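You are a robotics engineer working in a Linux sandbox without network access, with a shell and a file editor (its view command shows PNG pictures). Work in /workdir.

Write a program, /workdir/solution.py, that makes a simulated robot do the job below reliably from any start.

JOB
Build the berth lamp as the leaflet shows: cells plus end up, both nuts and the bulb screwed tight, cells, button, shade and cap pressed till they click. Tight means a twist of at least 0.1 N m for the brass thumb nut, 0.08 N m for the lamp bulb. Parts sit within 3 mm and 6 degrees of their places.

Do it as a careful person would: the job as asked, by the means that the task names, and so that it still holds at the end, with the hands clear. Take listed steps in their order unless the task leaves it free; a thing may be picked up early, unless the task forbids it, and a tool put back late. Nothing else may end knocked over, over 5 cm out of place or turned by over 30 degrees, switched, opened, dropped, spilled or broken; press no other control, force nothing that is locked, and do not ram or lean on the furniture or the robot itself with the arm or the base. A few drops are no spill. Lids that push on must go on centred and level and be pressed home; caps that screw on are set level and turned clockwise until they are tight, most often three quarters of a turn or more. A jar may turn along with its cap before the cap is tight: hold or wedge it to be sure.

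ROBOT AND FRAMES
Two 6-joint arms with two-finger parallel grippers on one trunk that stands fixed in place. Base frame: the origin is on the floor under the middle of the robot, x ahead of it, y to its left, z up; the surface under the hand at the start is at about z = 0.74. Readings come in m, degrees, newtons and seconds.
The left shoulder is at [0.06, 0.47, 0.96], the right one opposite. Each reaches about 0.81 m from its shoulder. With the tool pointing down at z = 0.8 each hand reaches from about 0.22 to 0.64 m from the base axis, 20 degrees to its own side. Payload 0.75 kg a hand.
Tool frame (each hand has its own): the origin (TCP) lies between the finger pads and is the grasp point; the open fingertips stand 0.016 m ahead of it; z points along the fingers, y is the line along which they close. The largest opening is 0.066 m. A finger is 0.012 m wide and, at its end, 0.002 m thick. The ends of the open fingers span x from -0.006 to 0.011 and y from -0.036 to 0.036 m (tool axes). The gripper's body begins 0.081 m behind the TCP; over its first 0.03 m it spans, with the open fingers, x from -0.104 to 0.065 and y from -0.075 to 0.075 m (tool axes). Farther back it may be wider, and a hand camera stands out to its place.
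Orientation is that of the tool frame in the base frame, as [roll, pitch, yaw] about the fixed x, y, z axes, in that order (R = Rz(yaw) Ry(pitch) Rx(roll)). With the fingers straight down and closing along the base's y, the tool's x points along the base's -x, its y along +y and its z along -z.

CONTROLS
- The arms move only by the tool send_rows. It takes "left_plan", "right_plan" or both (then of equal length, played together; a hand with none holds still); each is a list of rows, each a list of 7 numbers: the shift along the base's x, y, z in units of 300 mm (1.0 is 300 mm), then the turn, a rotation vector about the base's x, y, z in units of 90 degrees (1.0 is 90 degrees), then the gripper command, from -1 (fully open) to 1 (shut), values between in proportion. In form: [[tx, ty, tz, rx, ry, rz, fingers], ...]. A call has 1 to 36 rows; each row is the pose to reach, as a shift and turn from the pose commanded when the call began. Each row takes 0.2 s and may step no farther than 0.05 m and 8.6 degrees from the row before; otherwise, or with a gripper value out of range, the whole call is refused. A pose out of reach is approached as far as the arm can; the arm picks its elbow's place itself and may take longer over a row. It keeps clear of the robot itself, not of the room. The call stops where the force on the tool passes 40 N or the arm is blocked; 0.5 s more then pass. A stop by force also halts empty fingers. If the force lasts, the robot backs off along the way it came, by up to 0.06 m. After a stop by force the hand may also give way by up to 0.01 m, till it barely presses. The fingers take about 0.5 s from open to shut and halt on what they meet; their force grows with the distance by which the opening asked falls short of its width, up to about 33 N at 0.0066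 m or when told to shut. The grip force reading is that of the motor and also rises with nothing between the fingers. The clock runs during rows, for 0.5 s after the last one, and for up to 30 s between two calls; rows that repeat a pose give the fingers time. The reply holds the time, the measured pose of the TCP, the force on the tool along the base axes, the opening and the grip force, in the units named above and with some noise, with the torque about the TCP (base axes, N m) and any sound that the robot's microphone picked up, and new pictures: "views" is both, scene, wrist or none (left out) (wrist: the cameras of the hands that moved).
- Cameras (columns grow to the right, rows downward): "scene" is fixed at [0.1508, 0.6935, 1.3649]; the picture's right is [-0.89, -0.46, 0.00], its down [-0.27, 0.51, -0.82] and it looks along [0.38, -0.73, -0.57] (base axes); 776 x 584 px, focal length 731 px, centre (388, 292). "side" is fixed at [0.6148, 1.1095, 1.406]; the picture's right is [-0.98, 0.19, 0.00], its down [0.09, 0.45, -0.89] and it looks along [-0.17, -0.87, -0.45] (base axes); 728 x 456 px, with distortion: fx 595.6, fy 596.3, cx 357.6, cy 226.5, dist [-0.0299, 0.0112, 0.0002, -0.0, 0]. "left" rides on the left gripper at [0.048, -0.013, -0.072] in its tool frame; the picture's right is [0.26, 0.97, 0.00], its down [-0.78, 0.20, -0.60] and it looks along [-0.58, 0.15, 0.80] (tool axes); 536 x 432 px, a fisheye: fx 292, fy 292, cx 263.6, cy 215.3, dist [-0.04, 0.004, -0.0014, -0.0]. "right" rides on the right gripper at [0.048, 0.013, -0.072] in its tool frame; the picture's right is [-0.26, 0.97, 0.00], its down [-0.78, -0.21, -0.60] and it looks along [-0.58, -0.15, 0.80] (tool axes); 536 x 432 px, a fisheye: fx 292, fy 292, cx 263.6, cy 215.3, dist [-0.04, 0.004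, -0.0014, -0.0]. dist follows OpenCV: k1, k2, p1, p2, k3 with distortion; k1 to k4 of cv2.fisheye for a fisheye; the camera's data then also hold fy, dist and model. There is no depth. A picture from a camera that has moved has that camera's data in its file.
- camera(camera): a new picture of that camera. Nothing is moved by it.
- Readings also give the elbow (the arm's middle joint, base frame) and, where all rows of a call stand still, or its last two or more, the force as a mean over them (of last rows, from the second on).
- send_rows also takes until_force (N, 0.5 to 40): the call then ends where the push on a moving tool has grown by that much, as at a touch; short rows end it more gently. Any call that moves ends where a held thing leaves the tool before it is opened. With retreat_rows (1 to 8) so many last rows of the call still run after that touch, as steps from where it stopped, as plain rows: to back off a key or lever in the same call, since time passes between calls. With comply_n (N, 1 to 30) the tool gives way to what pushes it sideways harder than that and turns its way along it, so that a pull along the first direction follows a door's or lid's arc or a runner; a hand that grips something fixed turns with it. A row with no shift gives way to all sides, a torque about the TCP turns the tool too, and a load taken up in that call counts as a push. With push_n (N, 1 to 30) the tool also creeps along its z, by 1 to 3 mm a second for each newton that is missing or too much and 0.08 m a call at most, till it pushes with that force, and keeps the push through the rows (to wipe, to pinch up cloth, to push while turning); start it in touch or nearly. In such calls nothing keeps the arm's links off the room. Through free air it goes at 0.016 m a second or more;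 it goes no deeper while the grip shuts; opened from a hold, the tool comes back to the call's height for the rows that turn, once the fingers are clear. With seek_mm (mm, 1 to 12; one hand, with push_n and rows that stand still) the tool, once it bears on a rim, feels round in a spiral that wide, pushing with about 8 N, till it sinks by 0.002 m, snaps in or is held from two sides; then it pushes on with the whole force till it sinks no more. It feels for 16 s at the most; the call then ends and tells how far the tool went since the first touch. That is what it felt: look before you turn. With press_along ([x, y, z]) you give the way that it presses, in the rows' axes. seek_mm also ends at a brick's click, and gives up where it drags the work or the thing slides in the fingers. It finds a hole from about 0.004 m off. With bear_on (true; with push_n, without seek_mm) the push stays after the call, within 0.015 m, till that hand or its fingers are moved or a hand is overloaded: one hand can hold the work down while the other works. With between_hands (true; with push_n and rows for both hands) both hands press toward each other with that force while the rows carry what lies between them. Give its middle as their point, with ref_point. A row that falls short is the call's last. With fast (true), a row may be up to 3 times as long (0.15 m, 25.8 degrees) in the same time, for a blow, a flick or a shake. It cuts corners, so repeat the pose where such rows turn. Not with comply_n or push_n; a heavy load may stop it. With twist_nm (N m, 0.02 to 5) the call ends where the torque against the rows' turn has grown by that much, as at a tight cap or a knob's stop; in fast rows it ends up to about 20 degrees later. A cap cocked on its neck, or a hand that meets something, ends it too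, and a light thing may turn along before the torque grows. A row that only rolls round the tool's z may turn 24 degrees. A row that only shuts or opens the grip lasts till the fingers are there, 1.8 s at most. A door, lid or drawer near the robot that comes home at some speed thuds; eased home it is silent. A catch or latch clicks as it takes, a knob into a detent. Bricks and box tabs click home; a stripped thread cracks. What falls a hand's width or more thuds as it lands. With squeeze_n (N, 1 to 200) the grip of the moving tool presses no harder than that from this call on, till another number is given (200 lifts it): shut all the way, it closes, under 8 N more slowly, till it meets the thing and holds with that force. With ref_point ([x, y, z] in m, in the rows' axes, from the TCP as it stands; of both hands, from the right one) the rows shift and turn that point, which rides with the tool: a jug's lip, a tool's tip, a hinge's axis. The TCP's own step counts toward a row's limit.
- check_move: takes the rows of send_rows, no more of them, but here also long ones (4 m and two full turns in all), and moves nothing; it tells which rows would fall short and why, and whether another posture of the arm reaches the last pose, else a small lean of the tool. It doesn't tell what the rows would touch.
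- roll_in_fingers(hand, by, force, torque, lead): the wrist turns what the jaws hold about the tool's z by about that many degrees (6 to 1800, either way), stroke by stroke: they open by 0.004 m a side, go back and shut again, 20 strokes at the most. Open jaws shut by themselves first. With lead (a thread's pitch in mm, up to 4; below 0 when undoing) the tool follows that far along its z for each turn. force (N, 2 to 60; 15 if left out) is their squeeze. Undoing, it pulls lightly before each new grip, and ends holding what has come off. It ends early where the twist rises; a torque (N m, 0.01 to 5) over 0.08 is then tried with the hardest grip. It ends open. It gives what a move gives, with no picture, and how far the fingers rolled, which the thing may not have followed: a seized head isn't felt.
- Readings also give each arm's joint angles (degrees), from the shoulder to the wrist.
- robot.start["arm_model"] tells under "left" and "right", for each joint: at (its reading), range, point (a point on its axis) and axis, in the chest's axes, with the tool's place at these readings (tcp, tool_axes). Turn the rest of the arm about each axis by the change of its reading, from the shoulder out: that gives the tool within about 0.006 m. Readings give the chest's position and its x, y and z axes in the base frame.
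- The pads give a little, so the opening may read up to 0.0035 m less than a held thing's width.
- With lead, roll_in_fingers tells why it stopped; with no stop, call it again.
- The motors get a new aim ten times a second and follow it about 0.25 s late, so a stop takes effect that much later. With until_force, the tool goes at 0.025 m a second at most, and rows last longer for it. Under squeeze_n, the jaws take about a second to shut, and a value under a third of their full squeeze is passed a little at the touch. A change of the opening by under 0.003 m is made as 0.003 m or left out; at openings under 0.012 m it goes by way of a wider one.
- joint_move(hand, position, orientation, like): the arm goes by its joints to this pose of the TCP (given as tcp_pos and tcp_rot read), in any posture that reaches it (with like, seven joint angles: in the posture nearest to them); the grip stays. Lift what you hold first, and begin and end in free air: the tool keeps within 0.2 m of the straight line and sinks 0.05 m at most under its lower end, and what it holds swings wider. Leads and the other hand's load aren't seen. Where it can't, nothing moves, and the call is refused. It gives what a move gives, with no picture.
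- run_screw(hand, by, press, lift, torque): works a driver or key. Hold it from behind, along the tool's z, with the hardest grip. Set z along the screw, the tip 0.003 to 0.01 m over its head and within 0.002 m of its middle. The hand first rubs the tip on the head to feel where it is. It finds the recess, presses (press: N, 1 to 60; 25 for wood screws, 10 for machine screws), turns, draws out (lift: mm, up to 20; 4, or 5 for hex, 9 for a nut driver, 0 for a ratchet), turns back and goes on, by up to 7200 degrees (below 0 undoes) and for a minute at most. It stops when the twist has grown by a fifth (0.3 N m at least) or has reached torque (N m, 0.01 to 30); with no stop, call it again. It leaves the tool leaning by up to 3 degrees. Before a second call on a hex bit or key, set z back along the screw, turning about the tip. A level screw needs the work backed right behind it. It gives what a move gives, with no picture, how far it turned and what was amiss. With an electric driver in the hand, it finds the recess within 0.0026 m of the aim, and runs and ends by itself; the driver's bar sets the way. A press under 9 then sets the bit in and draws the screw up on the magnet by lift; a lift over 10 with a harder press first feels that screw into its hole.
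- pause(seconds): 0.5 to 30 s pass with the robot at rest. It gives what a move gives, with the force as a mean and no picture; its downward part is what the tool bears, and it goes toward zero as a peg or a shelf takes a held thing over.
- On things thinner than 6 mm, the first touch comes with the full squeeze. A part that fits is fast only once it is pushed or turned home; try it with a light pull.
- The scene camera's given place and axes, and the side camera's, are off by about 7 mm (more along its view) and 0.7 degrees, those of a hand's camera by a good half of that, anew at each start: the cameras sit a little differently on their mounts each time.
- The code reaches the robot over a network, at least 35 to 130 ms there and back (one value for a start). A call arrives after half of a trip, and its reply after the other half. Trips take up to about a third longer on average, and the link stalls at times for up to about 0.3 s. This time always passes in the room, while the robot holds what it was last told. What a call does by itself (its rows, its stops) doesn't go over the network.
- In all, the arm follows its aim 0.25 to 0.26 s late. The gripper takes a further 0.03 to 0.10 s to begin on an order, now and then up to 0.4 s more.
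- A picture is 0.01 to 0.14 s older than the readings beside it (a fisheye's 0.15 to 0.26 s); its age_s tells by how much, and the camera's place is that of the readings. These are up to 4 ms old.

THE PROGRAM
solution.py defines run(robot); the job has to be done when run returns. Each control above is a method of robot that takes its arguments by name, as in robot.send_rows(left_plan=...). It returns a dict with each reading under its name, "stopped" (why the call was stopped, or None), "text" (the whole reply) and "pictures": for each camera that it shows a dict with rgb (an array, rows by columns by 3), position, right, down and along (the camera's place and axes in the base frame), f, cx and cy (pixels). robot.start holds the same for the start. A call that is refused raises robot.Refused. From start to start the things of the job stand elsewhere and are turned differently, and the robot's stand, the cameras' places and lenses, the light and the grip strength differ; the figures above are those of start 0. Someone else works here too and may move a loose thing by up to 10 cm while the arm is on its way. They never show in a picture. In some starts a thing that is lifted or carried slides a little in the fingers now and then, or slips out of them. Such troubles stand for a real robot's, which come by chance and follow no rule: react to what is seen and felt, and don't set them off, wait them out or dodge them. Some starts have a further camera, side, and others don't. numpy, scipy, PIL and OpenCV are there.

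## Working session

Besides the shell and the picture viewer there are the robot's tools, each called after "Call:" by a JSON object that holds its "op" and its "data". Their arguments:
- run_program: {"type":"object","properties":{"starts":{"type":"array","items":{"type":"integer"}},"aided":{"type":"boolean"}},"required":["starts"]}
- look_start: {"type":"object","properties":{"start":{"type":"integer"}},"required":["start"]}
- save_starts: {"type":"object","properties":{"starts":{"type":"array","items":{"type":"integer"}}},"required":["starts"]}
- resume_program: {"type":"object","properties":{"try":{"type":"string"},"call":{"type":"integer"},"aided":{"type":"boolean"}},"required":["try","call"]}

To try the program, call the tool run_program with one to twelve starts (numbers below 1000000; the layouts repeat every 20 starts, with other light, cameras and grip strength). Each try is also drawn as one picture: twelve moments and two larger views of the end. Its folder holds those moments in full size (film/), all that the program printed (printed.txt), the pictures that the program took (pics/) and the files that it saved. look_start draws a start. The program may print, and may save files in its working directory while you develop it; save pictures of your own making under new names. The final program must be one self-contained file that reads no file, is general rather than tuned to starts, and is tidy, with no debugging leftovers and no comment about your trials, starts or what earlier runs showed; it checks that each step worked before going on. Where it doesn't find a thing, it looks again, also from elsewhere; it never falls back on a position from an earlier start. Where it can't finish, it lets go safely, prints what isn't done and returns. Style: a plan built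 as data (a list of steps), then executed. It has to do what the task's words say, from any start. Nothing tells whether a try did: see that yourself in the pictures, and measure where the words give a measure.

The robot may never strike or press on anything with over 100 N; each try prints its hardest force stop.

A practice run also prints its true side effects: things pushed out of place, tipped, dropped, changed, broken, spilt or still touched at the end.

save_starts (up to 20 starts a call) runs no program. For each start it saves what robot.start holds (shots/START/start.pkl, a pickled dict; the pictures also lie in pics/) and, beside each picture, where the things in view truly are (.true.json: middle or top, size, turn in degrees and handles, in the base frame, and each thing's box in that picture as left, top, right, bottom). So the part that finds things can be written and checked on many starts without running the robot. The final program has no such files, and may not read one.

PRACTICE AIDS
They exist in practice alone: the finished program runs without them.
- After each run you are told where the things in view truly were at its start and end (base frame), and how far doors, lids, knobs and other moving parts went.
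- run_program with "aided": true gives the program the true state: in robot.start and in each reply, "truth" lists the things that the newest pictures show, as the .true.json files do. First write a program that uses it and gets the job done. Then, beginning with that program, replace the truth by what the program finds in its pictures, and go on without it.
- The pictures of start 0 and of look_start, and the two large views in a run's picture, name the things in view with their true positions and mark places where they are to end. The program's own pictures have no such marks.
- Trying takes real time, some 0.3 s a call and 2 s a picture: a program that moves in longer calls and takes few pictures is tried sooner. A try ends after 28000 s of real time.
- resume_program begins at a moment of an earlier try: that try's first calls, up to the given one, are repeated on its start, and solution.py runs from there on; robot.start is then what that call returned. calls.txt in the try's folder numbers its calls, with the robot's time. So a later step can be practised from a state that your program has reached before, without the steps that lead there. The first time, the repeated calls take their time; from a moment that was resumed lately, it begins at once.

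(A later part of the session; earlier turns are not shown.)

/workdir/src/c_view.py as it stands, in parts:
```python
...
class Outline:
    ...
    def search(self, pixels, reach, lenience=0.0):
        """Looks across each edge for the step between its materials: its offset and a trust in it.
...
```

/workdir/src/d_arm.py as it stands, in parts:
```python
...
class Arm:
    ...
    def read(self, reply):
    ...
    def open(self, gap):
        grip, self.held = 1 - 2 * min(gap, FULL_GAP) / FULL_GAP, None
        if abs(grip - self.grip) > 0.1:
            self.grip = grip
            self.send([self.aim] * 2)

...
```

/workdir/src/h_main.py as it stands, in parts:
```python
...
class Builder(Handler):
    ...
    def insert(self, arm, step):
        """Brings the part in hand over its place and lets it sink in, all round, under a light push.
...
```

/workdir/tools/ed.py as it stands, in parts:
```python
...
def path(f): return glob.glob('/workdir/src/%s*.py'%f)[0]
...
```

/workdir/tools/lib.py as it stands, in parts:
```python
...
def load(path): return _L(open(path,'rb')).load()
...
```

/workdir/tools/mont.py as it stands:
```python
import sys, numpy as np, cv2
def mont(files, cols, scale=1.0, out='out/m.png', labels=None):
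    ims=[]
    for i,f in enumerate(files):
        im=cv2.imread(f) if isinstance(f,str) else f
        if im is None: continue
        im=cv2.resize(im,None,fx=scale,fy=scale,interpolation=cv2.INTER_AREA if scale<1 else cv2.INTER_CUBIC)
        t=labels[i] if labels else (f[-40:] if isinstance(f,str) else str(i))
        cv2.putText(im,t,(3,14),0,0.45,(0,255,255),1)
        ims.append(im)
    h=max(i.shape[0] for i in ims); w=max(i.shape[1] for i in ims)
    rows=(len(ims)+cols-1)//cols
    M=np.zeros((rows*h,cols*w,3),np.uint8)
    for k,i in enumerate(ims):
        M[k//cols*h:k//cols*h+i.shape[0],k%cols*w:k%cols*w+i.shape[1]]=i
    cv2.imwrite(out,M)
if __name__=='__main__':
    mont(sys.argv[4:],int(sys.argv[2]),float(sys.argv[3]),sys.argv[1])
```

View /workdir/out/m.png

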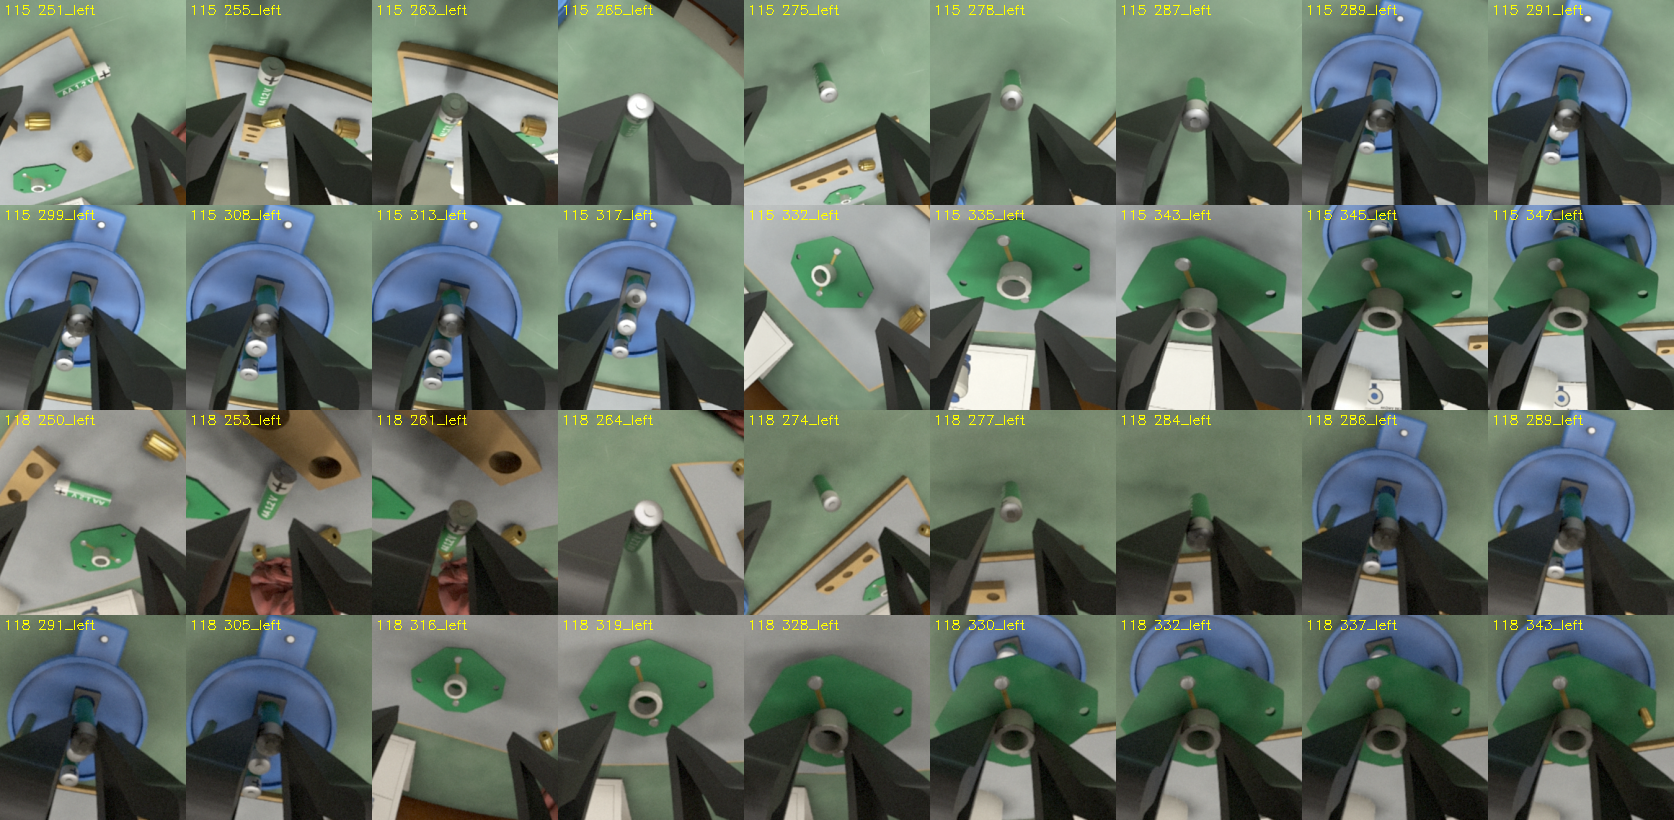

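```bash
cd /workdir && cat runs/035_start122/printed.txt; python - <<'E'
import sys; sys.path.insert(0,'tools')
import cv2, numpy as np, glob, os, json
for s in (122,):
    fs=sorted(glob.glob(f'runs/035_start{s}/pics/*.png'),key=lambda f:int(os.path.basename(f).split('_')[0]))
    for f in fs[4:]:
        p=json.load(open(f[:-4]+'.json')); n=int(os.path.basename(f).split('_')[0])
        if 95<n<215 or n>930: print(os.path.basename(f)[:-4],np.round(p['position'],3),end=' | ')
E
grep -n joint_move runs/035_start122/calls.txt runs/035_start116/calls.txt
```

```text
While fitting the middle cell: the hand met something above the cell.
While fitting the button: the hand met something above the button.
While fitting the shade: the hand met something above the lamp shade.
The lamp is built.
096_left [0.342 0.198 0.881] | 100_left [0.414 0.137 0.868] | 108_left [0.412 0.138 0.867] | 110_left [0.39  0.245 0.797] | 121_left [0.346 0.265 0.894] | 124_left [0.274 0.206 0.89 ] | 132_left [0.274 0.208 0.893] | 134_left [0.319 0.053 0.906] | 137_left [0.318 0.053 0.895] | 140_left [0.318 0.053 0.895] | 146_left [0.318 0.053 0.88 ] | 152_left [0.318 0.054 0.875] | 156_left [0.318 0.055 0.907] | 170_left [0.327 0.192 0.879] | 173_left [0.421 0.238 0.861] | 188_left [0.325 0.196 0.881] | 191_left [0.391 0.296 0.807] | 199_left [0.393 0.296 0.815] | 201_left [0.387 0.247 0.887] | 211_left [0.276 0.227 0.898] | 214_left [0.323 0.252 0.89 ] | 943_right [ 0.318 -0.205  0.872] | 946_right [ 0.369 -0.181  0.862] | 957_right [ 0.36  -0.274  0.871] | 960_right [ 0.424 -0.214  0.864] | 968_right [ 0.424 -0.214  0.87 ] | 970_right [ 0.393 -0.308  0.801] | 979_right [ 0.394 -0.293  0.871] | 983_right [ 0.321 -0.137  0.803] | 990_right [ 0.319 -0.138  0.806] | 992_right [ 0.33  -0.209  0.86 ] | 1002_right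 [ 0.352 -0.298  0.87 ] | 1005_right [ 0.318 -0.196  0.86 ] | 1013_right [ 0.318 -0.195  0.864] | 1016_right [0.295 0.004 0.879] | 1018_right [0.295 0.005 0.868] | 1021_right [0.295 0.005 0.867] | 1026_right [0.295 0.004 0.852] | 1036_right [ 0.526 -0.203  0.997] | 1040_right [ 0.533 -0.149  0.962] | 1048_right [ 0.508 -0.182  0.999] | 1052_right [ 0.615 -0.135  0.992] | 1058_right [ 0.615 -0.134  0.993] | 1062_right [0.339 0.    1.078] | 1063_left [0.366 0.212 0.981] | 1065_right [0.339 0.    0.977] | 1066_left [0.366 0.212 0.982] | 1069_right [0.336 0.    0.978] | 1070_left [0.366 0.212 0.982] | 1074_right [ 0.338 -0.     0.971] | 1075_left [0.366 0.212 0.982] | 1087_right [ 0.421 -0.2    0.894] | 1090_right [ 0.395 -0.079  0.872] | 1097_right [ 0.394 -0.08   0.87 ] | 1099_right [ 0.286 -0.016  0.991] | 1101_right [ 0.286 -0.017  0.979] | 1103_right [ 0.286 -0.016  0.976] | 1109_right [ 0.285 -0.016  0.964] | runs/035_start122/calls.txt:2:2 1.2 s joint_move
runs/035_start122/calls.txt:4:4 7.1 s joint_move
runs/035_start116/calls.txt:2:2 1.1 s joint_move
runs/035_start116/calls.txt:4:4 6.3 s joint_move
runs/035_start116/calls.txt:526:526 861.2 s joint_move
```

```bash
cd /workdir && python - <<'E'
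import sys; sys.path.insert(0,'tools')
import cv2, numpy as np, glob, os
from mont import mont
ims=[];lab=[]
for s,ns in ((122,(170,173,188,191,943,946,957,960,1036,1040,1048,1052)),):
    for n in ns:
        f=glob.glob(f'runs/035_start{s}/pics/{n:03d}_*.png')[0]
        ims.append((255*(cv2.imread(f)/255.)**0.7).astype(np.uint8)); lab.append(f'{s} '+os.path.basename(f)[:-4])
mont(ims,4,0.75,'out/m.png',lab)
E
sed -n 505,535p runs/035_start116/calls.txt | tr '\n' ';'; ls runs/035_start116/pics | grep png | grep '^5' | tr '\n' ' '
```

```text
505 827.5 s send_rows;506 828.9 s send_rows;507 830.2 s send_rows;508 831.4 s send_rows;509 832.9 s send_rows;510 834.5 s send_rows;511 839.7 s send_rows;512 841.2 s send_rows;513 841.3 s camera;514 846.7 s send_rows;515 847.8 s send_rows;516 847.9 s camera;517 849.3 s send_rows;518 851.1 s send_rows;519 852.5 s send_rows;520 853.8 s send_rows;521 854.8 s send_rows;522 857.1 s send_rows;523 857.2 s camera;524 859.5 s send_rows;525 860.5 s send_rows;526 861.2 s joint_move;527 862.8 s send_rows;528 864.3 s send_rows;529 868.8 s send_rows;530 870.1 s send_rows;531 870.2 s camera;532 874.5 s send_rows;533 874.6 s camera;534 878.2 s send_rows;535 878.2 s camera;518_left.png 538_left.png 542_left.png 549_left.png 551_left.png 560_left.png 563_left.png 571_left.png 579_left.png 581_left.png 583_left.png 585_left.png 588_left.png 596_left.png 598_left.png 
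```

View /workdir/out/m.png

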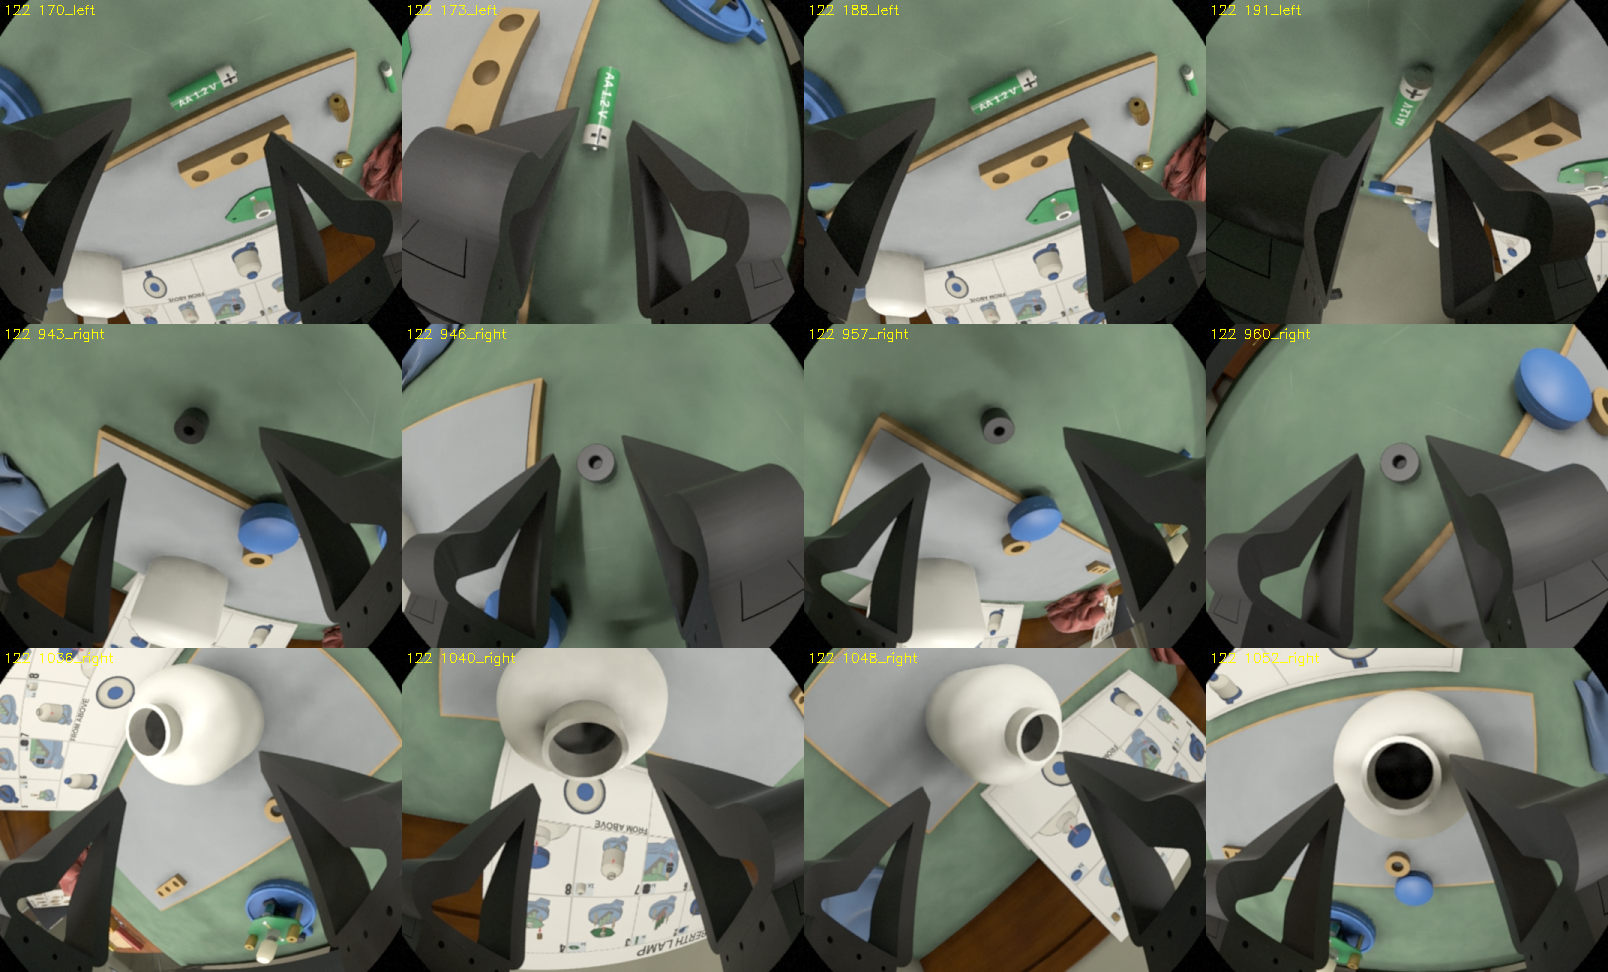

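```bash
cd /workdir && cat src/z_dev.py | sed -n 1,179p; grep -h "met something" runs/0[23]*/printed.txt | sort | uniq -c; grep -l "met something" runs/0[23]*/printed.txt; sed -n 1,60p runs/034_start109/detail.txt | cut -c1-200
```

```text
# ---------------------------------------------------------------- dev harness
import pickle, time, os, traceback
np.set_printoptions(precision=2, suppress=True, linewidth=200)
U = np.repeat([MM, DEG], 3)


class Recorder:
    def __init__(s, robot):
        s.robot, s.start, s.Refused, s.n, s.log, s.t = robot, robot.start, robot.Refused, 0, [], robot.start['time_s']
        s.truth = robot.start.get('truth')

    def __getattr__(s, name):
        def call(**a):
            s.n += 1
            r = getattr(s.robot, name)(**a)
            s.t = r.get('time_s', s.t); s.truth = r.get('truth') or s.truth
            s.log.append({**{k: v for k, v in r.items() if k not in ('pictures', 'truth')}, 'call': name, 'args': a, 'n': s.n})
            return r
        return call

    def __reduce__(s):
        return (int, (0,))


DETAIL = open('detail.txt', 'w')
def note(*a):
    print('[%d %.0fs]' % (REC.n, REC.t), *a, file=DETAIL, flush=True)
def say(*a):
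    note(*a); print('[%d %.0fs]' % (REC.n, REC.t), *a)
def extras(r):
    return {k: v for k, v in r.items() if not k.startswith(('left_', 'right_', 'chest', 'left joints', 'right joints', 'truth', 'text', 'pictures', 'time_s', 'arm_model', 'stopped in')) and v is not None}
def show(arm, tag):
    note(tag, arm.side, 'tcp', arm.tool[:3, 3] / MM, 'F', np.array(arm.reply[arm.side + '_contact_force']), 'gap %.1f' % (arm.gap / MM), extras(arm.reply))

FITS = []
_finely = Fit.finely
def finely(s, *a, **k):
    _finely(s, *a, **k)
    v = s.views[-1]
    FITS.append(dict(n=REC.n, pose=v.pose, grey=v.grey, share=s.share, hits=s.hits, edges=s.edges,
                     bodies=[(b.solids, b.pose) for b in s.bodies], others=[(b.solids, b.pose) for b in s.others],
                     riders=[(b.solids, b.pose) for b in v.riders]))
    return s
Fit.finely = finely


def plain(x):
    if isinstance(x, Solid):
        return {'class': type(x).__name__, **{k: plain(v) for k, v in vars(x).items()}}
    if isinstance(x, dict):
        return {k: plain(v) for k, v in x.items()}
    if isinstance(x, (list, tuple)):
        return type(x)(plain(v) for v in x)
    return x


import io
class Saver(pickle.Pickler):
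    def persistent_id(s, o):
        if isinstance(o, Recorder): return 'REC'
        if isinstance(o, type) and globals().get(o.__name__) is o: return o.__name__
        return SHARED.get(id(o))
class Loader(pickle.Unpickler):
    def persistent_load(s, name): return REC if name == 'REC' else globals()[name]
SHARED = {id(v): k for k, v in list(globals().items()) if k.isupper() and (isinstance(v, list) and v and isinstance(v[0], Solid) or type(v).__name__ == 'Kind')}
def dump(o, name):
    with open(name, 'wb') as f: Saver(f).dump(o)
def checkpoint(bench, tag):
    dump(bench, 'state_%d.pkl' % REC.n); note('CHECKPOINT', tag)
def resume(path):
    bench = Loader(open(path, 'rb')).load(); REC.n = int(path.split('_')[-1][:-4])
    if not hasattr(bench, 'placed'):
        bench.placed = {s.name: p for s, p in zip(PLAN, [p for p in bench.parts if p.carrier])}; bench.upset = False
        bench.busy = next((a for a in bench.arms if not a.parked), bench.arms[0])
        for a in bench.arms: a.clicked = False
    bench.arms[0].partner, bench.arms[1].partner = bench.arms[::-1]
    for a in bench.arms: a.read(REC.start)
    bench.__dict__.setdefault('vain', []); bench.__dict__.setdefault('clutter', [Body(CLOTHS, bench.board.pose)])
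    for a in bench.arms:
        if not hasattr(a, 'commanded'): a.lose_aim(); a.friction = Friction(); a.regain_aim()
    return bench
def true_things():
    T = {}
    for t in REC.truth or []: T[t['name'], tuple(t.get('centre', ()))] = t
    return [t for t in T.values() if 'yaw' in t]

MOVES = []
_learn = Friction.learn
def learn(s, aim, q, directions):
    MOVES.append((REC.n, id(s), aim, q, directions, s.state.copy(), aim - s.aim(q, directions))); _learn(s, aim, q, directions)
Friction.learn = learn

LOOKS = {}
_picture = Bench.picture
def picture(s, arm):
    f = io.BytesIO(); Saver(f).dump(s); LOOKS[REC.n + 1] = (f.getvalue(), arm.side, true_things())
    v = _picture(s, arm); v.n = REC.n; return v
Bench.picture = picture

_register = Bench.register
def register(s, view, *a):
    before = view.arm.tool; f = _register(s, view, *a)
    note('   look', view.arm.side, 'share %.2f' % f.share, 'board %d/%d lamp %d/%d' % (f.hits[0], f.edges[0], f.hits[1:].sum(), f.edges[1:].sum()), 'corr', difference(view.arm.tool, before) / U, *(['foot', s.foot.place / MM, '%.1f' % (azimuth(s.foot.pose[:3, 0]) / DEG)] if s.foot else []))
    return f
Bench.register = register


_confirm = Bench.confirm
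def confirm(s, part, view):
    before = part.pose; ok = _confirm(s, part, view); note('   confirm', ok, difference(part.pose, before) / U); return ok
Bench.confirm = confirm
_take_aim = Arm.take_aim
def take_aim(s, T, point, *a, **k):
    n = REC.n; ok = _take_aim(s, T, point, *a, **k)
    note('   aim', ok, 'tries', REC.n - n, difference(s.calibration.tool(s.lowered(point, apply(T, point)[2])) @ pose(point), T @ pose(point)) / U); return ok
Arm.take_aim = take_aim


def wrap_method(cls, name, after=None, before=None):
    f = getattr(cls, name)
    def g(s, *a, **k):
        b = before(s, *a, **k) if before else None
        r = f(s, *a, **k)
        if after: after(s, r, b, *a, **k)
        return r
    setattr(cls, name, g)
def wrap_steps(cls, name, each):
    f = getattr(cls, name)
    def g(s, *a, **k):
        for r in f(s, *a, **k):
            each(s, r, *a, **k); yield r
    setattr(cls, name, g)
short = lambda step: step.kind.name[-3:]
wrap_method(Handler, 'best_move', lambda s, r, b, part, *a: note('plan', part.kind.name, part.middle / MM, 'tilt %.0f' % (part.tilt / DEG), r[3].side, 'cost %.1f lean %.0f' % (r[0], lean_of(r[2]) / DEG)))
wrap_method(Handler, 'stage', before=lambda s, part: note('stage', part.kind.name))
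wrap_method(Handler, 'set_down', before=lambda s, arm: note('set down', arm.held.kind.name))
wrap_method(Handler, 'survey', lambda s, r, b, p: note('survey', p / MM, 'missing', [k.name for k in s.missing()]))
wrap_method(Handler, 'inspect', lambda s, r, b, p: note('inspect', p.kind.name, r, p.middle / MM, 'tilt %.0f' % (p.tilt / DEG), 'moved', (p.middle - b) / MM), lambda s, p: p.middle)
wrap_method(Handler, 'lamp_place', lambda s, r, b: note('lamp place', r / MM))
wrap_method(Handler, 'fetch_foot', lambda s, r, b: (say('foot', s.foot.place / MM, true_foot()), checkpoint(s, 'foot')))
wrap_method(Arm, 'land', lambda s, r, b, T, point, *a: note('   landed', (apply(s.tool, point) - apply(T, point)) / MM))
wrap_method(Arm, 'shut_on', lambda s, r, b, w, name, *a: show(s, 'shut on ' + name))
wrap_method(Bench, 'fit_load', lambda s, r, b, v, h, shift, *a: note('   load', shift, 'share %.2f' % r[0].share, r[0].hits, 'moved', difference(r[1], v.arm.in_hand) / U))
wrap_method(Builder, 'watch', lambda s, r, b, arm: note('   watched', apply(inverse(s.foot.pose), arm.held.place) / MM, 'tilt %.1f' % (arm.held.tilt / DEG), truth_of(arm.held.kind.name[-3:])[-3:]))
wrap_steps(Arm, 'comb', lambda s, r, point, middle, *a: note('      comb', (apply(s.tool, point) - middle) / MM))
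wrap_steps(Arm, 'twist', lambda s, r, angle, pace, *a: note('      tq%d %.2f gap %.1f' % (round(pace / DEG), r, s.gap / MM), s.tool[:3, 3] / MM, s.reply.get('heard') or ''))
wrap_method(Builder, 'sink', lambda s, r, b, arm, step, f: note('   sunk', step.name, apply(inverse(s.site(step)), arm.held.place) / MM))
wrap_method(Builder, 'take', lambda s, r, b, step: checkpoint(s, 'taken ' + step.name))
wrap_method(Arm, 'push', lambda s, r, b, force, point: show(s, 'push %.0f' % norm(force)))
wrap_method(Builder, 'measure', lambda s, r, b, arm, step, part, rise: note('   measured', step.name, r, '%.1f share %.2f' % (s.height(step, part) / MM, FITS[-1]['share']), truth_of(short(step))[-3:], true_foot()))
wrap_method(Builder, 'tighten', lambda s, r, b, arm, step, part: say('   twist %.2f' % r))
wrap_method(Builder, 'mount', lambda s, r, b, step: (say(step.name, '%.1f' % (s.height(step, s.placed[step.name]) / MM), *truth_of(short(step))[-1:]), checkpoint(s, 'done ' + step.name)))
_init = Failed.__init__
def failed(s, text): note('FAILED', text); print('[%d]' % REC.n, end=' '); _init(s, text)
Failed.__init__ = failed

_run = run
def run(robot):
    global REC
    REC = Recorder(robot); t0 = time.process_time()
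    try:
        (globals().get('experiment') or _run)(REC)
    except Exception:
        print(traceback.format_exc()[-900:]); note(traceback.format_exc())
    finally:
        pickle.dump(REC.log, open('log.pkl', 'wb')); dump(FITS, 'fits.pkl'); dump(MOVES, 'moves.pkl'); dump(LOOKS, 'looks.pkl'); note('cpu', time.process_time() - t0)


def truth_of(name):
    T = true_things(); f = [t for t in T if t['name'] == 'lamp foot']
    if not f: return []
    R = about(2, (f[0]['yaw'] + 90) * DEG); o = np.array(f[0]['centre']) * 1000 + R @ [15, 0, -37]
    return [(*((np.array(t['centre']) * 1000 - o) @ R).round().astype(int).tolist(), t['tilt'], int(t['yaw'])) for t in T if t['name'].endswith(name) and norm((np.array(t['centre']) * 1000 - o)[:2]) < 90]


def true_foot():
    return [(*(np.array(t['centre'][:2]) * 1000).round().astype(int).tolist(), int(t['yaw']) + 90, t['tilt']) for t in true_things() if t['name'] == 'lamp foot']
      2 While fitting the button: the hand met something above the button.
      1 While fitting the far cell: the hand met something above the cell.
      1 While fitting the left nut: the hand met something above the thumb nut.
      2 While fitting the middle cell: the hand met something above the cell.
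      1 While fitting the shade: the hand met something above the lamp shade.
      1 [114] While fitting the middle cell: the hand met something above the cell.
      1 [151] While fitting the middle cell: the hand met something above the cell.
      1 [198] While fitting the near cell: the hand met something above the cell.
      1 [211] While fitting the near cell: the hand met something above the cell.
      1 [2333] While fitting the bulb: the hand met something above the lamp bulb.
      1 [2347] While fitting the bulb: the hand met something above the lamp bulb.
      1 [2360] While fitting the bulb: the hand met something above the lamp bulb.
      1 [2377] While fitting the bulb: the hand met something above the lamp bulb.
      1 [263] While fitting the left nut: the hand met something above the thumb nut.
      1 [285] While fitting the contact plate: the hand met something above the contact plate.
      1 [501] While fitting the right nut: the hand met something above the thumb nut.
runs/025_start19/printed.txt
runs/028_start71/printed.txt
runs/028_start75/printed.txt
runs/030_start60/printed.txt
runs/030_start64/printed.txt
runs/030_start77/printed.txt
runs/030_start95/printed.txt
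runs/033_start100/printed.txt
runs/033_start102/printed.txt
runs/033_start104/printed.txt
runs/035_start122/printed.txt
[15 22s]    look left share 0.85 board 413/487 lamp 0/0 corr [10.   15.97  3.58  5.    1.01 -4.9 ]
[15 22s] survey [478.3 221.8 752. ] missing ['lamp foot', 'shade cap', 'lamp shade', 'lamp bulb', 'button', 'thumb nut']
[18 37s]    look right share 0.73 board 319/437 lamp 0/0 corr [ 5.14  6.47  0.35  0.11  2.06 -1.68]
[18 37s] survey [ 478.3 -138.2  752. ] missing ['shade cap', 'button', 'thumb nut']
[21 49s]    look left share 0.86 board 231/276 lamp 308/349 corr [ 0.83  0.62  0.74  0.28  0.27 -0.39] foot [553.32  41.56 752.  ] 0.3
[21 49s] survey [388.3  91.8 752. ] missing ['shade cap', 'button', 'thumb nut']
[24 59s]    look right share 0.81 board 214/277 lamp 297/353 corr [ 1.4  -0.86  1.21 -0.22  0.3   0.08] foot [553.16  41.67 752.  ] 0.2
[24 59s] survey [388.3  -8.2 752. ] missing ['shade cap', 'thumb nut']
[27 68s]    look left share 0.90 board 179/200 lamp 0/0 corr [ 1.02  0.19  0.82 -0.16 -0.2  -0.08] foot [553.16  41.67 752.  ] 0.2
[27 68s] survey [458.3 371.8 752. ] missing ['shade cap', 'thumb nut']
[30 76s]    look right share 0.90 board 242/263 lamp 118/138 corr [-0.43 -0.11 -0.59 -0.03  0.05  0.  ] foot [553.04  41.66 752.  ] 0.2
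[30 76s] survey [ 458.3 -288.2  752. ] missing ['shade cap', 'thumb nut']
[33 86s]    look left share 0.82 board 216/263 lamp 0/0 corr [-0.51  1.41  0.49  0.03 -0.03 -0.  ] foot [553.04  41.66 752.  ] 0.2
[33 86s] survey [638.3 291.8 752. ] missing ['shade cap']
[36 98s]    look right share 0.80 board 176/214 lamp 112/148 corr [ 0.25 -0.46  1.44  0.18 -0.03  0.01] foot [553.16  41.55 751.98] 0.2
[36 98s] survey [ 638.3 -208.2  752. ] missing ['shade cap']
[39 108s]    look left share 0.87 board 259/293 lamp 229/270 corr [-0.21  0.13 -0.26 -0.18  0.22 -0.06] foot [553.12  41.7  751.96] 0.2
[39 108s] survey [308.3 261.8 752. ] missing ['shade cap']
[42 116s]    look right share 0.84 board 308/376 lamp 182/210 corr [-0.5   0.42 -0.22  0.18  0.04 -0.12] foot [553.13  41.62 751.95] 0.2
[42 116s] survey [ 308.3 -178.2  752. ] missing []
[45 125s]    look left share 0.80 board 148/247 lamp 503/571 corr [ 0.51 -0.14 -0.44  0.02 -0.03 -0.05] foot [553.22  41.59 751.96] 0.2
[45 125s] inspect lamp foot True [553.21  41.59 788.36] tilt 0 moved [ 0.08 -0.02  0.01]
[45 125s] lamp place [333.  25. 740.]
[47 128s]    look left share 0.82 board 232/301 lamp 199/222 corr [-0.16  0.27  1.26  0.09  0.06  0.07] foot [553.26  41.7  751.96] 0.1
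[47 128s] inspect cell True [453.07 137.79 758.71] tilt 90 moved [ 0.5  -0.11 -0.02]
[47 128s] stage cell
[47 128s] plan cell [453.07 137.79 758.71] tilt 90 left cost 10.1 lean 0
[50 138s]    look left share 0.83 board 299/350 lamp 133/169 corr [-0.89  0.09 -0.18  0.05  0.06 -0.07] foot [553.3   41.58 752.  ] 0.2
[50 138s]    confirm True [-0.32 -0.4  -0.09  0.04  0.24  0.36]
[53 143s]    aim True tries 1 [ 0.13 -0.18  0.    0.01 -0.29 -0.  ]
[54 144s]    landed [ 0.3  -0.4   1.23]
[55 146s] shut on cell left tcp [452.42 133.15 772.6 ] F [-0.2 -0.2  0.8] gap 49.1 {}
[57 148s]    look left share 0.84 board 299/345 lamp 116/147 corr [-0.17 -0.04  0.02  0.01  0.01 -0.01] foot [553.37  41.55 752.01] 0.2
[57 148s]    load 0.5 share 0.86 [128.] moved [ 0.    0.45 -0.27 -0.2   0.03  0.13]
[57 148s] set down cell
[59 152s]    look left share 0.85 board 115/135 lamp 52/62 corr [-0.21 -0.16  0.2  -0.   -0.01 -0.07] foot [553.41  41.59 752.01] 0.2
[59 152s]    load 0.5 share 0.94 [140.] moved [ 0.07 -0.01  0.03 -0.28  0.01  0.28]
[61 155s]    aim True tries 1 [ 0.18  0.14  0.    0.04 -0.09 -0.21]
[62 156s]    landed [ 0.82 -0.35  1.72]
[68 168s]    look left share 0.79 board 65/126 lamp 466/544 corr [-0.3  -0.53 -0.38 -0.07  0.12 -0.09] foot [553.41  41.67 752.02] 0.2
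[70 170s]    look left share 0.81 board 60/100 lamp 581/688 corr [ 0.03  0.06  0.04 -0.   -0.02 -0.03] foot [553.41  41.63 752.03] 0.3
[73 175s]    aim True tries 1 [ 0.16 -0.84  0.   -0.03  0.37  0.01]
[74 176s]    landed [ 0.28 -0.93  0.71]
[75 177s] shut on lamp foot left tcp [545.88  41.12 789.99] F [-0.9  0.8  0. ] gap 20.8 {}
[92 202s]    look left share 0.87 board 84/107 lamp 453/509 corr [-0.27 -0.03 -0.1  -0.03  0.07 -0.01] foot [337.04  25.29 740.  ] 0.2
[92 202s] foot [337.04  25.29 740.  ] [(317, 15, 0, 0)]
[92 202s] CHECKPOINT foot
[95 207s]    look left share 0.75 board 301/403 lamp 0/0 corr [ 0.53 -0.11  0.26  0.02 -0.02 -0.08] foot [337.04  25.29 740.  ] 0.2
[95 207s] inspect cell True [478.   201.68 780.01] tilt 0 moved [-0.12  0.43 -0.02]
[95 207s] plan cell [478.   201.68 780.01] tilt 0 left cost 0.0 lean 0
[98 211s]    look left share 0.83 board 301/363 lamp 0/0 corr [-0.14  0.13  0.    0.01  0.02 -0.02] foot [337.04  25.29 740.  ] 0.2
[98 211s]    confirm True [-0.11 -0.34  0.   -0.19  0.42  0.04]
[101 216s]    aim True tries 1 [-0.55  0.71  0.    0.35  0.31  0.3 ]
[102 217s]    landed [0.12 0.55 0.09]
[103 218s] shut on cell left tcp [480.14 202.01 806.3 ] F [ 2.6 -2.3  0.1] gap 12.5 {}
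[105 220s]    look left share 0.88 board 323/365 lamp 0/0 corr [ 0.1   0.19 -0.    0.01  0.02 -0.01] foot [337.04  25.29 740.  ] 0.2
[105 220s]    load 0.5 share 0.75 [118.] moved [-0.36 -0.23 -0.09  0.45 -0.64 -0.01]
[105 220s]    load 2 share 0.80 [122.] moved [-0.48 -0.15 -0.68  0.22 -1.26  0.01]
[105 220s] CHECKPOINT taken far cell
[107 225s]    look left share 0.90 board 217/256 lamp 459/496 corr [-0.42  0.39  0.07  0.09  0.11  0.08] foot [337.15  25.51 739.98] 0.1
```

```bash
cd /workdir && python - <<'E'
import re,glob,numpy as np
for f in sorted(glob.glob('runs/02[5-9]*/detail.txt')+glob.glob('runs/03*/detail.txt')):
    L=open(f).read().split('\n'); z=[]; tries=[]
    for i,l in enumerate(L):
        if 'landed' in l and i+1<len(L) and ('shut on' in L[i+1] or 'met something' in L[i+1]) and any('confirm' in x for x in L[max(i-3,0):i]):
            z.append(float(re.findall(r'-?\d+\.\d*',l.split('landed')[1])[2])); 
            m=re.search(r'tries (\d+)',L[i-1]); tries.append(int(m.group(1)) if m else -1)
    if z: print(f[5:-11],len(z),'mean %.1f sd %.1f'%(np.mean(z),np.std(z)),np.round(sorted(z)[-4:],1),'min',min(z), 'tries',max(tries))
E
grep -B8 "met something" runs/028_start7[15]/detail.txt | cut -c1-190; for s in 122; do sed -n 165,178p runs/035_start122/calls.txt; done
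```

```text
025_start14 16 mean 0.7 sd 1.3 [1.1 2.6 3.3 3.8] min -0.88 tries 3
025_start15 1 mean 3.2 sd 0.0 [3.2] min 3.22 tries 2
025_start16 19 mean 0.7 sd 1.4 [1.5 2.1 2.4 4.7] min -2.0 tries 7
025_start17 15 mean 0.0 sd 0.7 [0.6 0.7 0.8 1.4] min -1.63 tries 2
025_start18 18 mean 0.2 sd 0.9 [0.6 0.8 2.1 2.6] min -0.73 tries 3
025_start19 12 mean 1.6 sd 2.1 [2.2 2.5 5.1 6.3] min -1.04 tries 3
027_start45 17 mean 0.4 sd 1.3 [1.  1.5 2.  4.1] min -1.41 tries 3
027_start48 18 mean 0.7 sd 1.3 [1.7 1.8 2.3 3.5] min -1.73 tries 2
027_start50 18 mean 0.7 sd 1.3 [2.  2.2 3.  3.2] min -1.78 tries 6
027_start52 19 mean 0.2 sd 1.4 [0.9 1.7 3.6 3.7] min -1.42 tries 3
027_start55 18 mean 0.2 sd 1.3 [0.7 0.8 3.1 4.1] min -1.51 tries 4
027_start59 11 mean 0.7 sd 1.3 [1.4 1.5 2.7 2.9] min -1.2 tries 2
028_start61 17 mean 0.3 sd 1.1 [0.9 1.4 1.8 2.4] min -2.46 tries 3
028_start62 20 mean 0.0 sd 1.8 [0.8 1.5 3.7 4.2] min -5.19 tries 3
028_start63 15 mean 0.8 sd 1.3 [1.8 2.  2.6 3.9] min -1.52 tries 2
028_start66 17 mean 0.4 sd 0.9 [1.4 1.5 1.5 2.1] min -1.43 tries 5
028_start71 18 mean 0.5 sd 1.3 [0.9 1.  1.8 5.1] min -0.97 tries 12
028_start75 19 mean 0.5 sd 1.8 [1.9 2.2 4.3 5.6] min -1.2 tries 2
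028_start76 19 mean 0.7 sd 1.0 [1.3 1.5 1.7 3.7] min -0.79 tries 2
028_start79 18 mean 0.6 sd 1.4 [1.7 2.3 3.  3.6] min -1.39 tries 6
030_start60 27 mean 1.4 sd 3.0 [ 5.9  5.9  9.1 10. ] min -1.77 tries 12
030_start64 19 mean 0.9 sd 1.8 [1.7 3.5 4.1 6.2] min -1.05 tries 3
030_start67 14 mean 0.1 sd 1.7 [1.6 1.7 2.7 3.5] min -2.13 tries 2
030_start69 17 mean 0.5 sd 1.3 [1.4 1.8 1.9 3.3] min -2.04 tries 2
030_start73 17 mean -0.2 sd 0.8 [0.4 0.8 1.  1.1] min -1.66 tries 3
030_start74 15 mean 0.4 sd 0.8 [1.1 1.1 1.5 2.5] min -0.63 tries 4
030_start77 15 mean 1.1 sd 2.0 [1.6 2.4 3.2 6.6] min -1.94 tries 4
030_start78 16 mean 0.2 sd 1.1 [1.1 1.5 1.8 2.9] min -1.28 tries 3
030_start83 15 mean 0.7 sd 0.6 [1.2 1.2 1.7 2.2] min -0.21 tries 4
030_start88 17 mean 0.5 sd 1.2 [1.4 1.6 1.8 2.9] min -2.11 tries 3
030_start90 18 mean 0.4 sd 1.1 [1.  2.  2.2 3. ] min -0.92 tries 5
030_start95 19 mean 1.0 sd 1.7 [2.2 3.  3.8 6. ] min -0.75 tries 2
031_start78 1 mean -2.7 sd 0.0 [-2.7] min -2.73 tries 1
032_start78 2 mean -0.3 sd 0.7 [-0.9  0.4] min -0.94 tries 2
034_start107 13 mean 0.3 sd 1.0 [1.4 1.5 1.5 1.8] min -1.31 tries 3
034_start109 15 mean 0.7 sd 1.0 [1.2 1.4 1.8 3.5] min -1.0 tries 4
runs/028_start71/detail.txt-[246 420s]    look left share 0.82 board 557/652 lamp 183/245 corr [ 0.3  -0.02 -0.3  -0.08  0.13  0.03] foot [335.75  29.71 740.  ] 0.7
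runs/028_start71/detail.txt-[246 420s] inspect thumb nut True [416.49 292.85 748.86] tilt 90 moved [ 0.18 -0.51  0.05]
runs/028_start71/detail.txt-[246 420s] stage thumb nut
runs/028_start71/detail.txt-[246 420s] plan thumb nut [416.49 292.85 748.86] tilt 90 left cost 3.7 lean 40
runs/028_start71/detail.txt-[249 431s]    look left share 0.96 board 69/72 lamp 0/0 corr [-0.37  0.45 -0.24  0.08  0.05  0.04] foot [335.75  29.71 740.  ] 0.7
runs/028_start71/detail.txt-[249 431s]    confirm True [ 0.14  0.39 -0.04  0.09  0.01  0.17]
runs/028_start71/detail.txt-[262 449s]    aim True tries 11 [-1.   -0.09 -0.   -0.53 -0.99  0.65]
runs/028_start71/detail.txt-[263 451s]    landed [ 2.05 -0.56  5.06]
runs/028_start71/detail.txt:[263 451s] FAILED the hand met something above the thumb nut
--
runs/028_start75/detail.txt-[275 520s] CHECKPOINT done near cell
runs/028_start75/detail.txt-[278 526s]    look left share 0.50 board 100/200 lamp 0/0 corr [ 0.15  0.1   0.27 -0.08 -0.08  0.05] foot [334.24  19.71 740.34] -0.7
runs/028_start75/detail.txt-[278 526s] inspect contact plate True [648.96 149.73 760.61] tilt 0 moved [ 0.86 -0.28  0.2 ]
runs/028_start75/detail.txt-[278 526s] plan contact plate [648.96 149.73 760.61] tilt 0 left cost 1.7 lean 25
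runs/028_start75/detail.txt-[281 531s]    look left share 0.52 board 34/65 lamp 0/0 corr [ 0.06 -0.32 -0.43 -0.08  0.01 -0.02] foot [334.24  19.71 740.34] -0.7
runs/028_start75/detail.txt-[281 531s]    confirm True [-0.58 -0.56 -0.63  0.26  0.24  0.1 ]
runs/028_start75/detail.txt-[284 536s]    aim True tries 1 [ 0.18 -0.68 -0.   -0.32 -0.25 -0.06]
runs/028_start75/detail.txt-[285 538s]    landed [ 1.41 -1.92  5.58]
runs/028_start75/detail.txt:[285 538s] FAILED the hand met something above the contact plate
165 340.4 s send_rows
166 340.4 s camera
167 346.7 s send_rows
168 346.8 s camera
169 348.5 s send_rows
170 349.9 s send_rows
171 351.4 s send_rows
172 352.6 s send_rows
173 354.4 s send_rows
174 356.0 s send_rows
175 363.6 s send_rows
176 364.8 s send_rows
177 364.9 s camera
178 368.3 s send_rows
```

```bash
cd /workdir && cat runs/0[123]*/printed.txt | grep -o "While.*" | sed 's/While [^:]*: //' | sort | uniq -c | sort -rn; echo; grep -H "inspect.*False" runs/02[3-9]*/detail.txt runs/03*/detail.txt | cut -c1-150 | awk -F: '{c[$1]++; if (c[$1]<3) print}'; echo; python - <<'E'
import re,glob,numpy as np
for f in sorted(glob.glob('runs/02[3-9]*/detail.txt')+glob.glob('runs/03*/detail.txt')):
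    for l in open(f):
        if 'inspect' in l and 'True' in l:
            m=[float(x) for x in re.findall(r'-?\d+\.\d*',l.split('moved')[1])]
            if np.hypot(*m[:2])>12: print(f[5:-11],l.strip()[:150])
E
```

```text
     34 the shade did not click.
     32 the right arm was stopped on its way.
     20 there is no room to take the thumb nut.
     19 the shade cap cannot be brought to its place with this grip.
     15 no button was found.
     10 the cell is no longer where it was.
     10 no cell was found.
      9 the left arm was stopped on its way.
      7 the thumb nut is no longer where it was.
      7 the hand met something above the cell.
      7 the fingers missed the cell.
      5 the cap did not click.
      4 the hand met something above the lamp bulb.
      3 the thumb nut slipped out of the fingers.
      3 the hand met something above the thumb nut.
      3 the contact plate did not go in.
      2 the lamp shade slipped out of the fingers.
      2 the lamp foot did not come along.
      2 the hand met something above the button.
      2 the cell slipped out of the fingers.
      1 the shade did not go in.
      1 the middle cell did not click.
      1 the left nut did not go in.
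      1 the left hand has no room to look from.
      1 the lamp foot is no longer where it was.
      1 the hand met something above the lamp shade.
      1 the hand met something above the contact plate.
      1 the contact plate is no longer where it was.
      1 the cap stands too high.
      1 the cap did not go in.
      1 the button is no longer where it was.
      1 the button did not click.

runs/024_start10/detail.txt:[48 114s] inspect cell False [459.4   52.54 758.36] tilt 90 moved [0. 0. 0.]
runs/024_start10/detail.txt:[104 224s] inspect cell False [481.06  89.68 780.09] tilt 0 moved [0. 0. 0.]
runs/024_start11/detail.txt:[505 822s] inspect thumb nut False [688.69 294.2  762.73] tilt 159 moved [0. 0. 0.]
runs/024_start12/detail.txt:[29 72s] inspect cell False [487.89 116.25 758.72] tilt 90 moved [0. 0. 0.]
runs/024_start12/detail.txt:[954 1633s] inspect button False [ 518.49 -115.76  761.76] tilt 90 moved [0. 0. 0.]
runs/025_start17/detail.txt:[551 906s] inspect thumb nut False [666.37 254.26 760.81] tilt 90 moved [0. 0. 0.]
runs/027_start48/detail.txt:[49 156s] inspect cell False [385.34  15.56 746.59] tilt 90 moved [0. 0. 0.]
runs/027_start59/detail.txt:[368 701s] inspect thumb nut False [350.64 101.19 764.04] tilt 0 moved [0. 0. 0.]
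runs/028_start61/detail.txt:[185 330s] inspect cell False [528.53 292.32 758.58] tilt 90 moved [0. 0. 0.]
runs/028_start62/detail.txt:[884 1486s] inspect button False [ 366.63 -213.35  747.96] tilt 180 moved [0. 0. 0.]
runs/030_start64/detail.txt:[239 474s] inspect cell False [456.1  273.1  758.71] tilt 90 moved [0. 0. 0.]
runs/030_start88/detail.txt:[49 155s] inspect cell False [384.19   8.46 746.77] tilt 90 moved [0. 0. 0.]

024_start10 [27 62s] inspect cell True [459.04  52.41 758.68] tilt 90 moved [-1.17 12.56 -0.02]
024_start11 [553 938s] inspect thumb nut True [353.84 228.83 748.81] tilt 90 moved [-7.39 10.13  0.08]
025_start16 [536 884s] inspect thumb nut True [351.58 206.59 748.86] tilt 90 moved [-10.5  -12.99   0.13]
027_start50 [47 134s] inspect cell True [454.97  51.51 758.69] tilt 90 moved [-1.1  12.7   0.08]
028_start61 [332 582s] inspect thumb nut True [363.36 182.75 748.71] tilt 90 moved [  2.46  20.85 -15.32]
028_start62 [196 370s] inspect cell True [449.88 346.44 746.8 ] tilt 90 moved [-21.51   2.17 -12.39]
028_start66 [795 1375s] inspect lamp bulb True [ 513.95 -280.99  764.07] tilt 90 moved [12.4  10.37 -0.13]
028_start79 [562 961s] inspect thumb nut True [352.07 208.1  748.77] tilt 90 moved [ -9.2  -11.38   0.05]
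030_start60 [29 83s] inspect cell True [397.75  76.25 746.51] tilt 90 moved [12.21  8.03 -0.12]
030_start60 [1509 2831s] inspect thumb nut True [569.04 262.1  760.54] tilt 90 moved [16.8  -3.87 -0.21]
```

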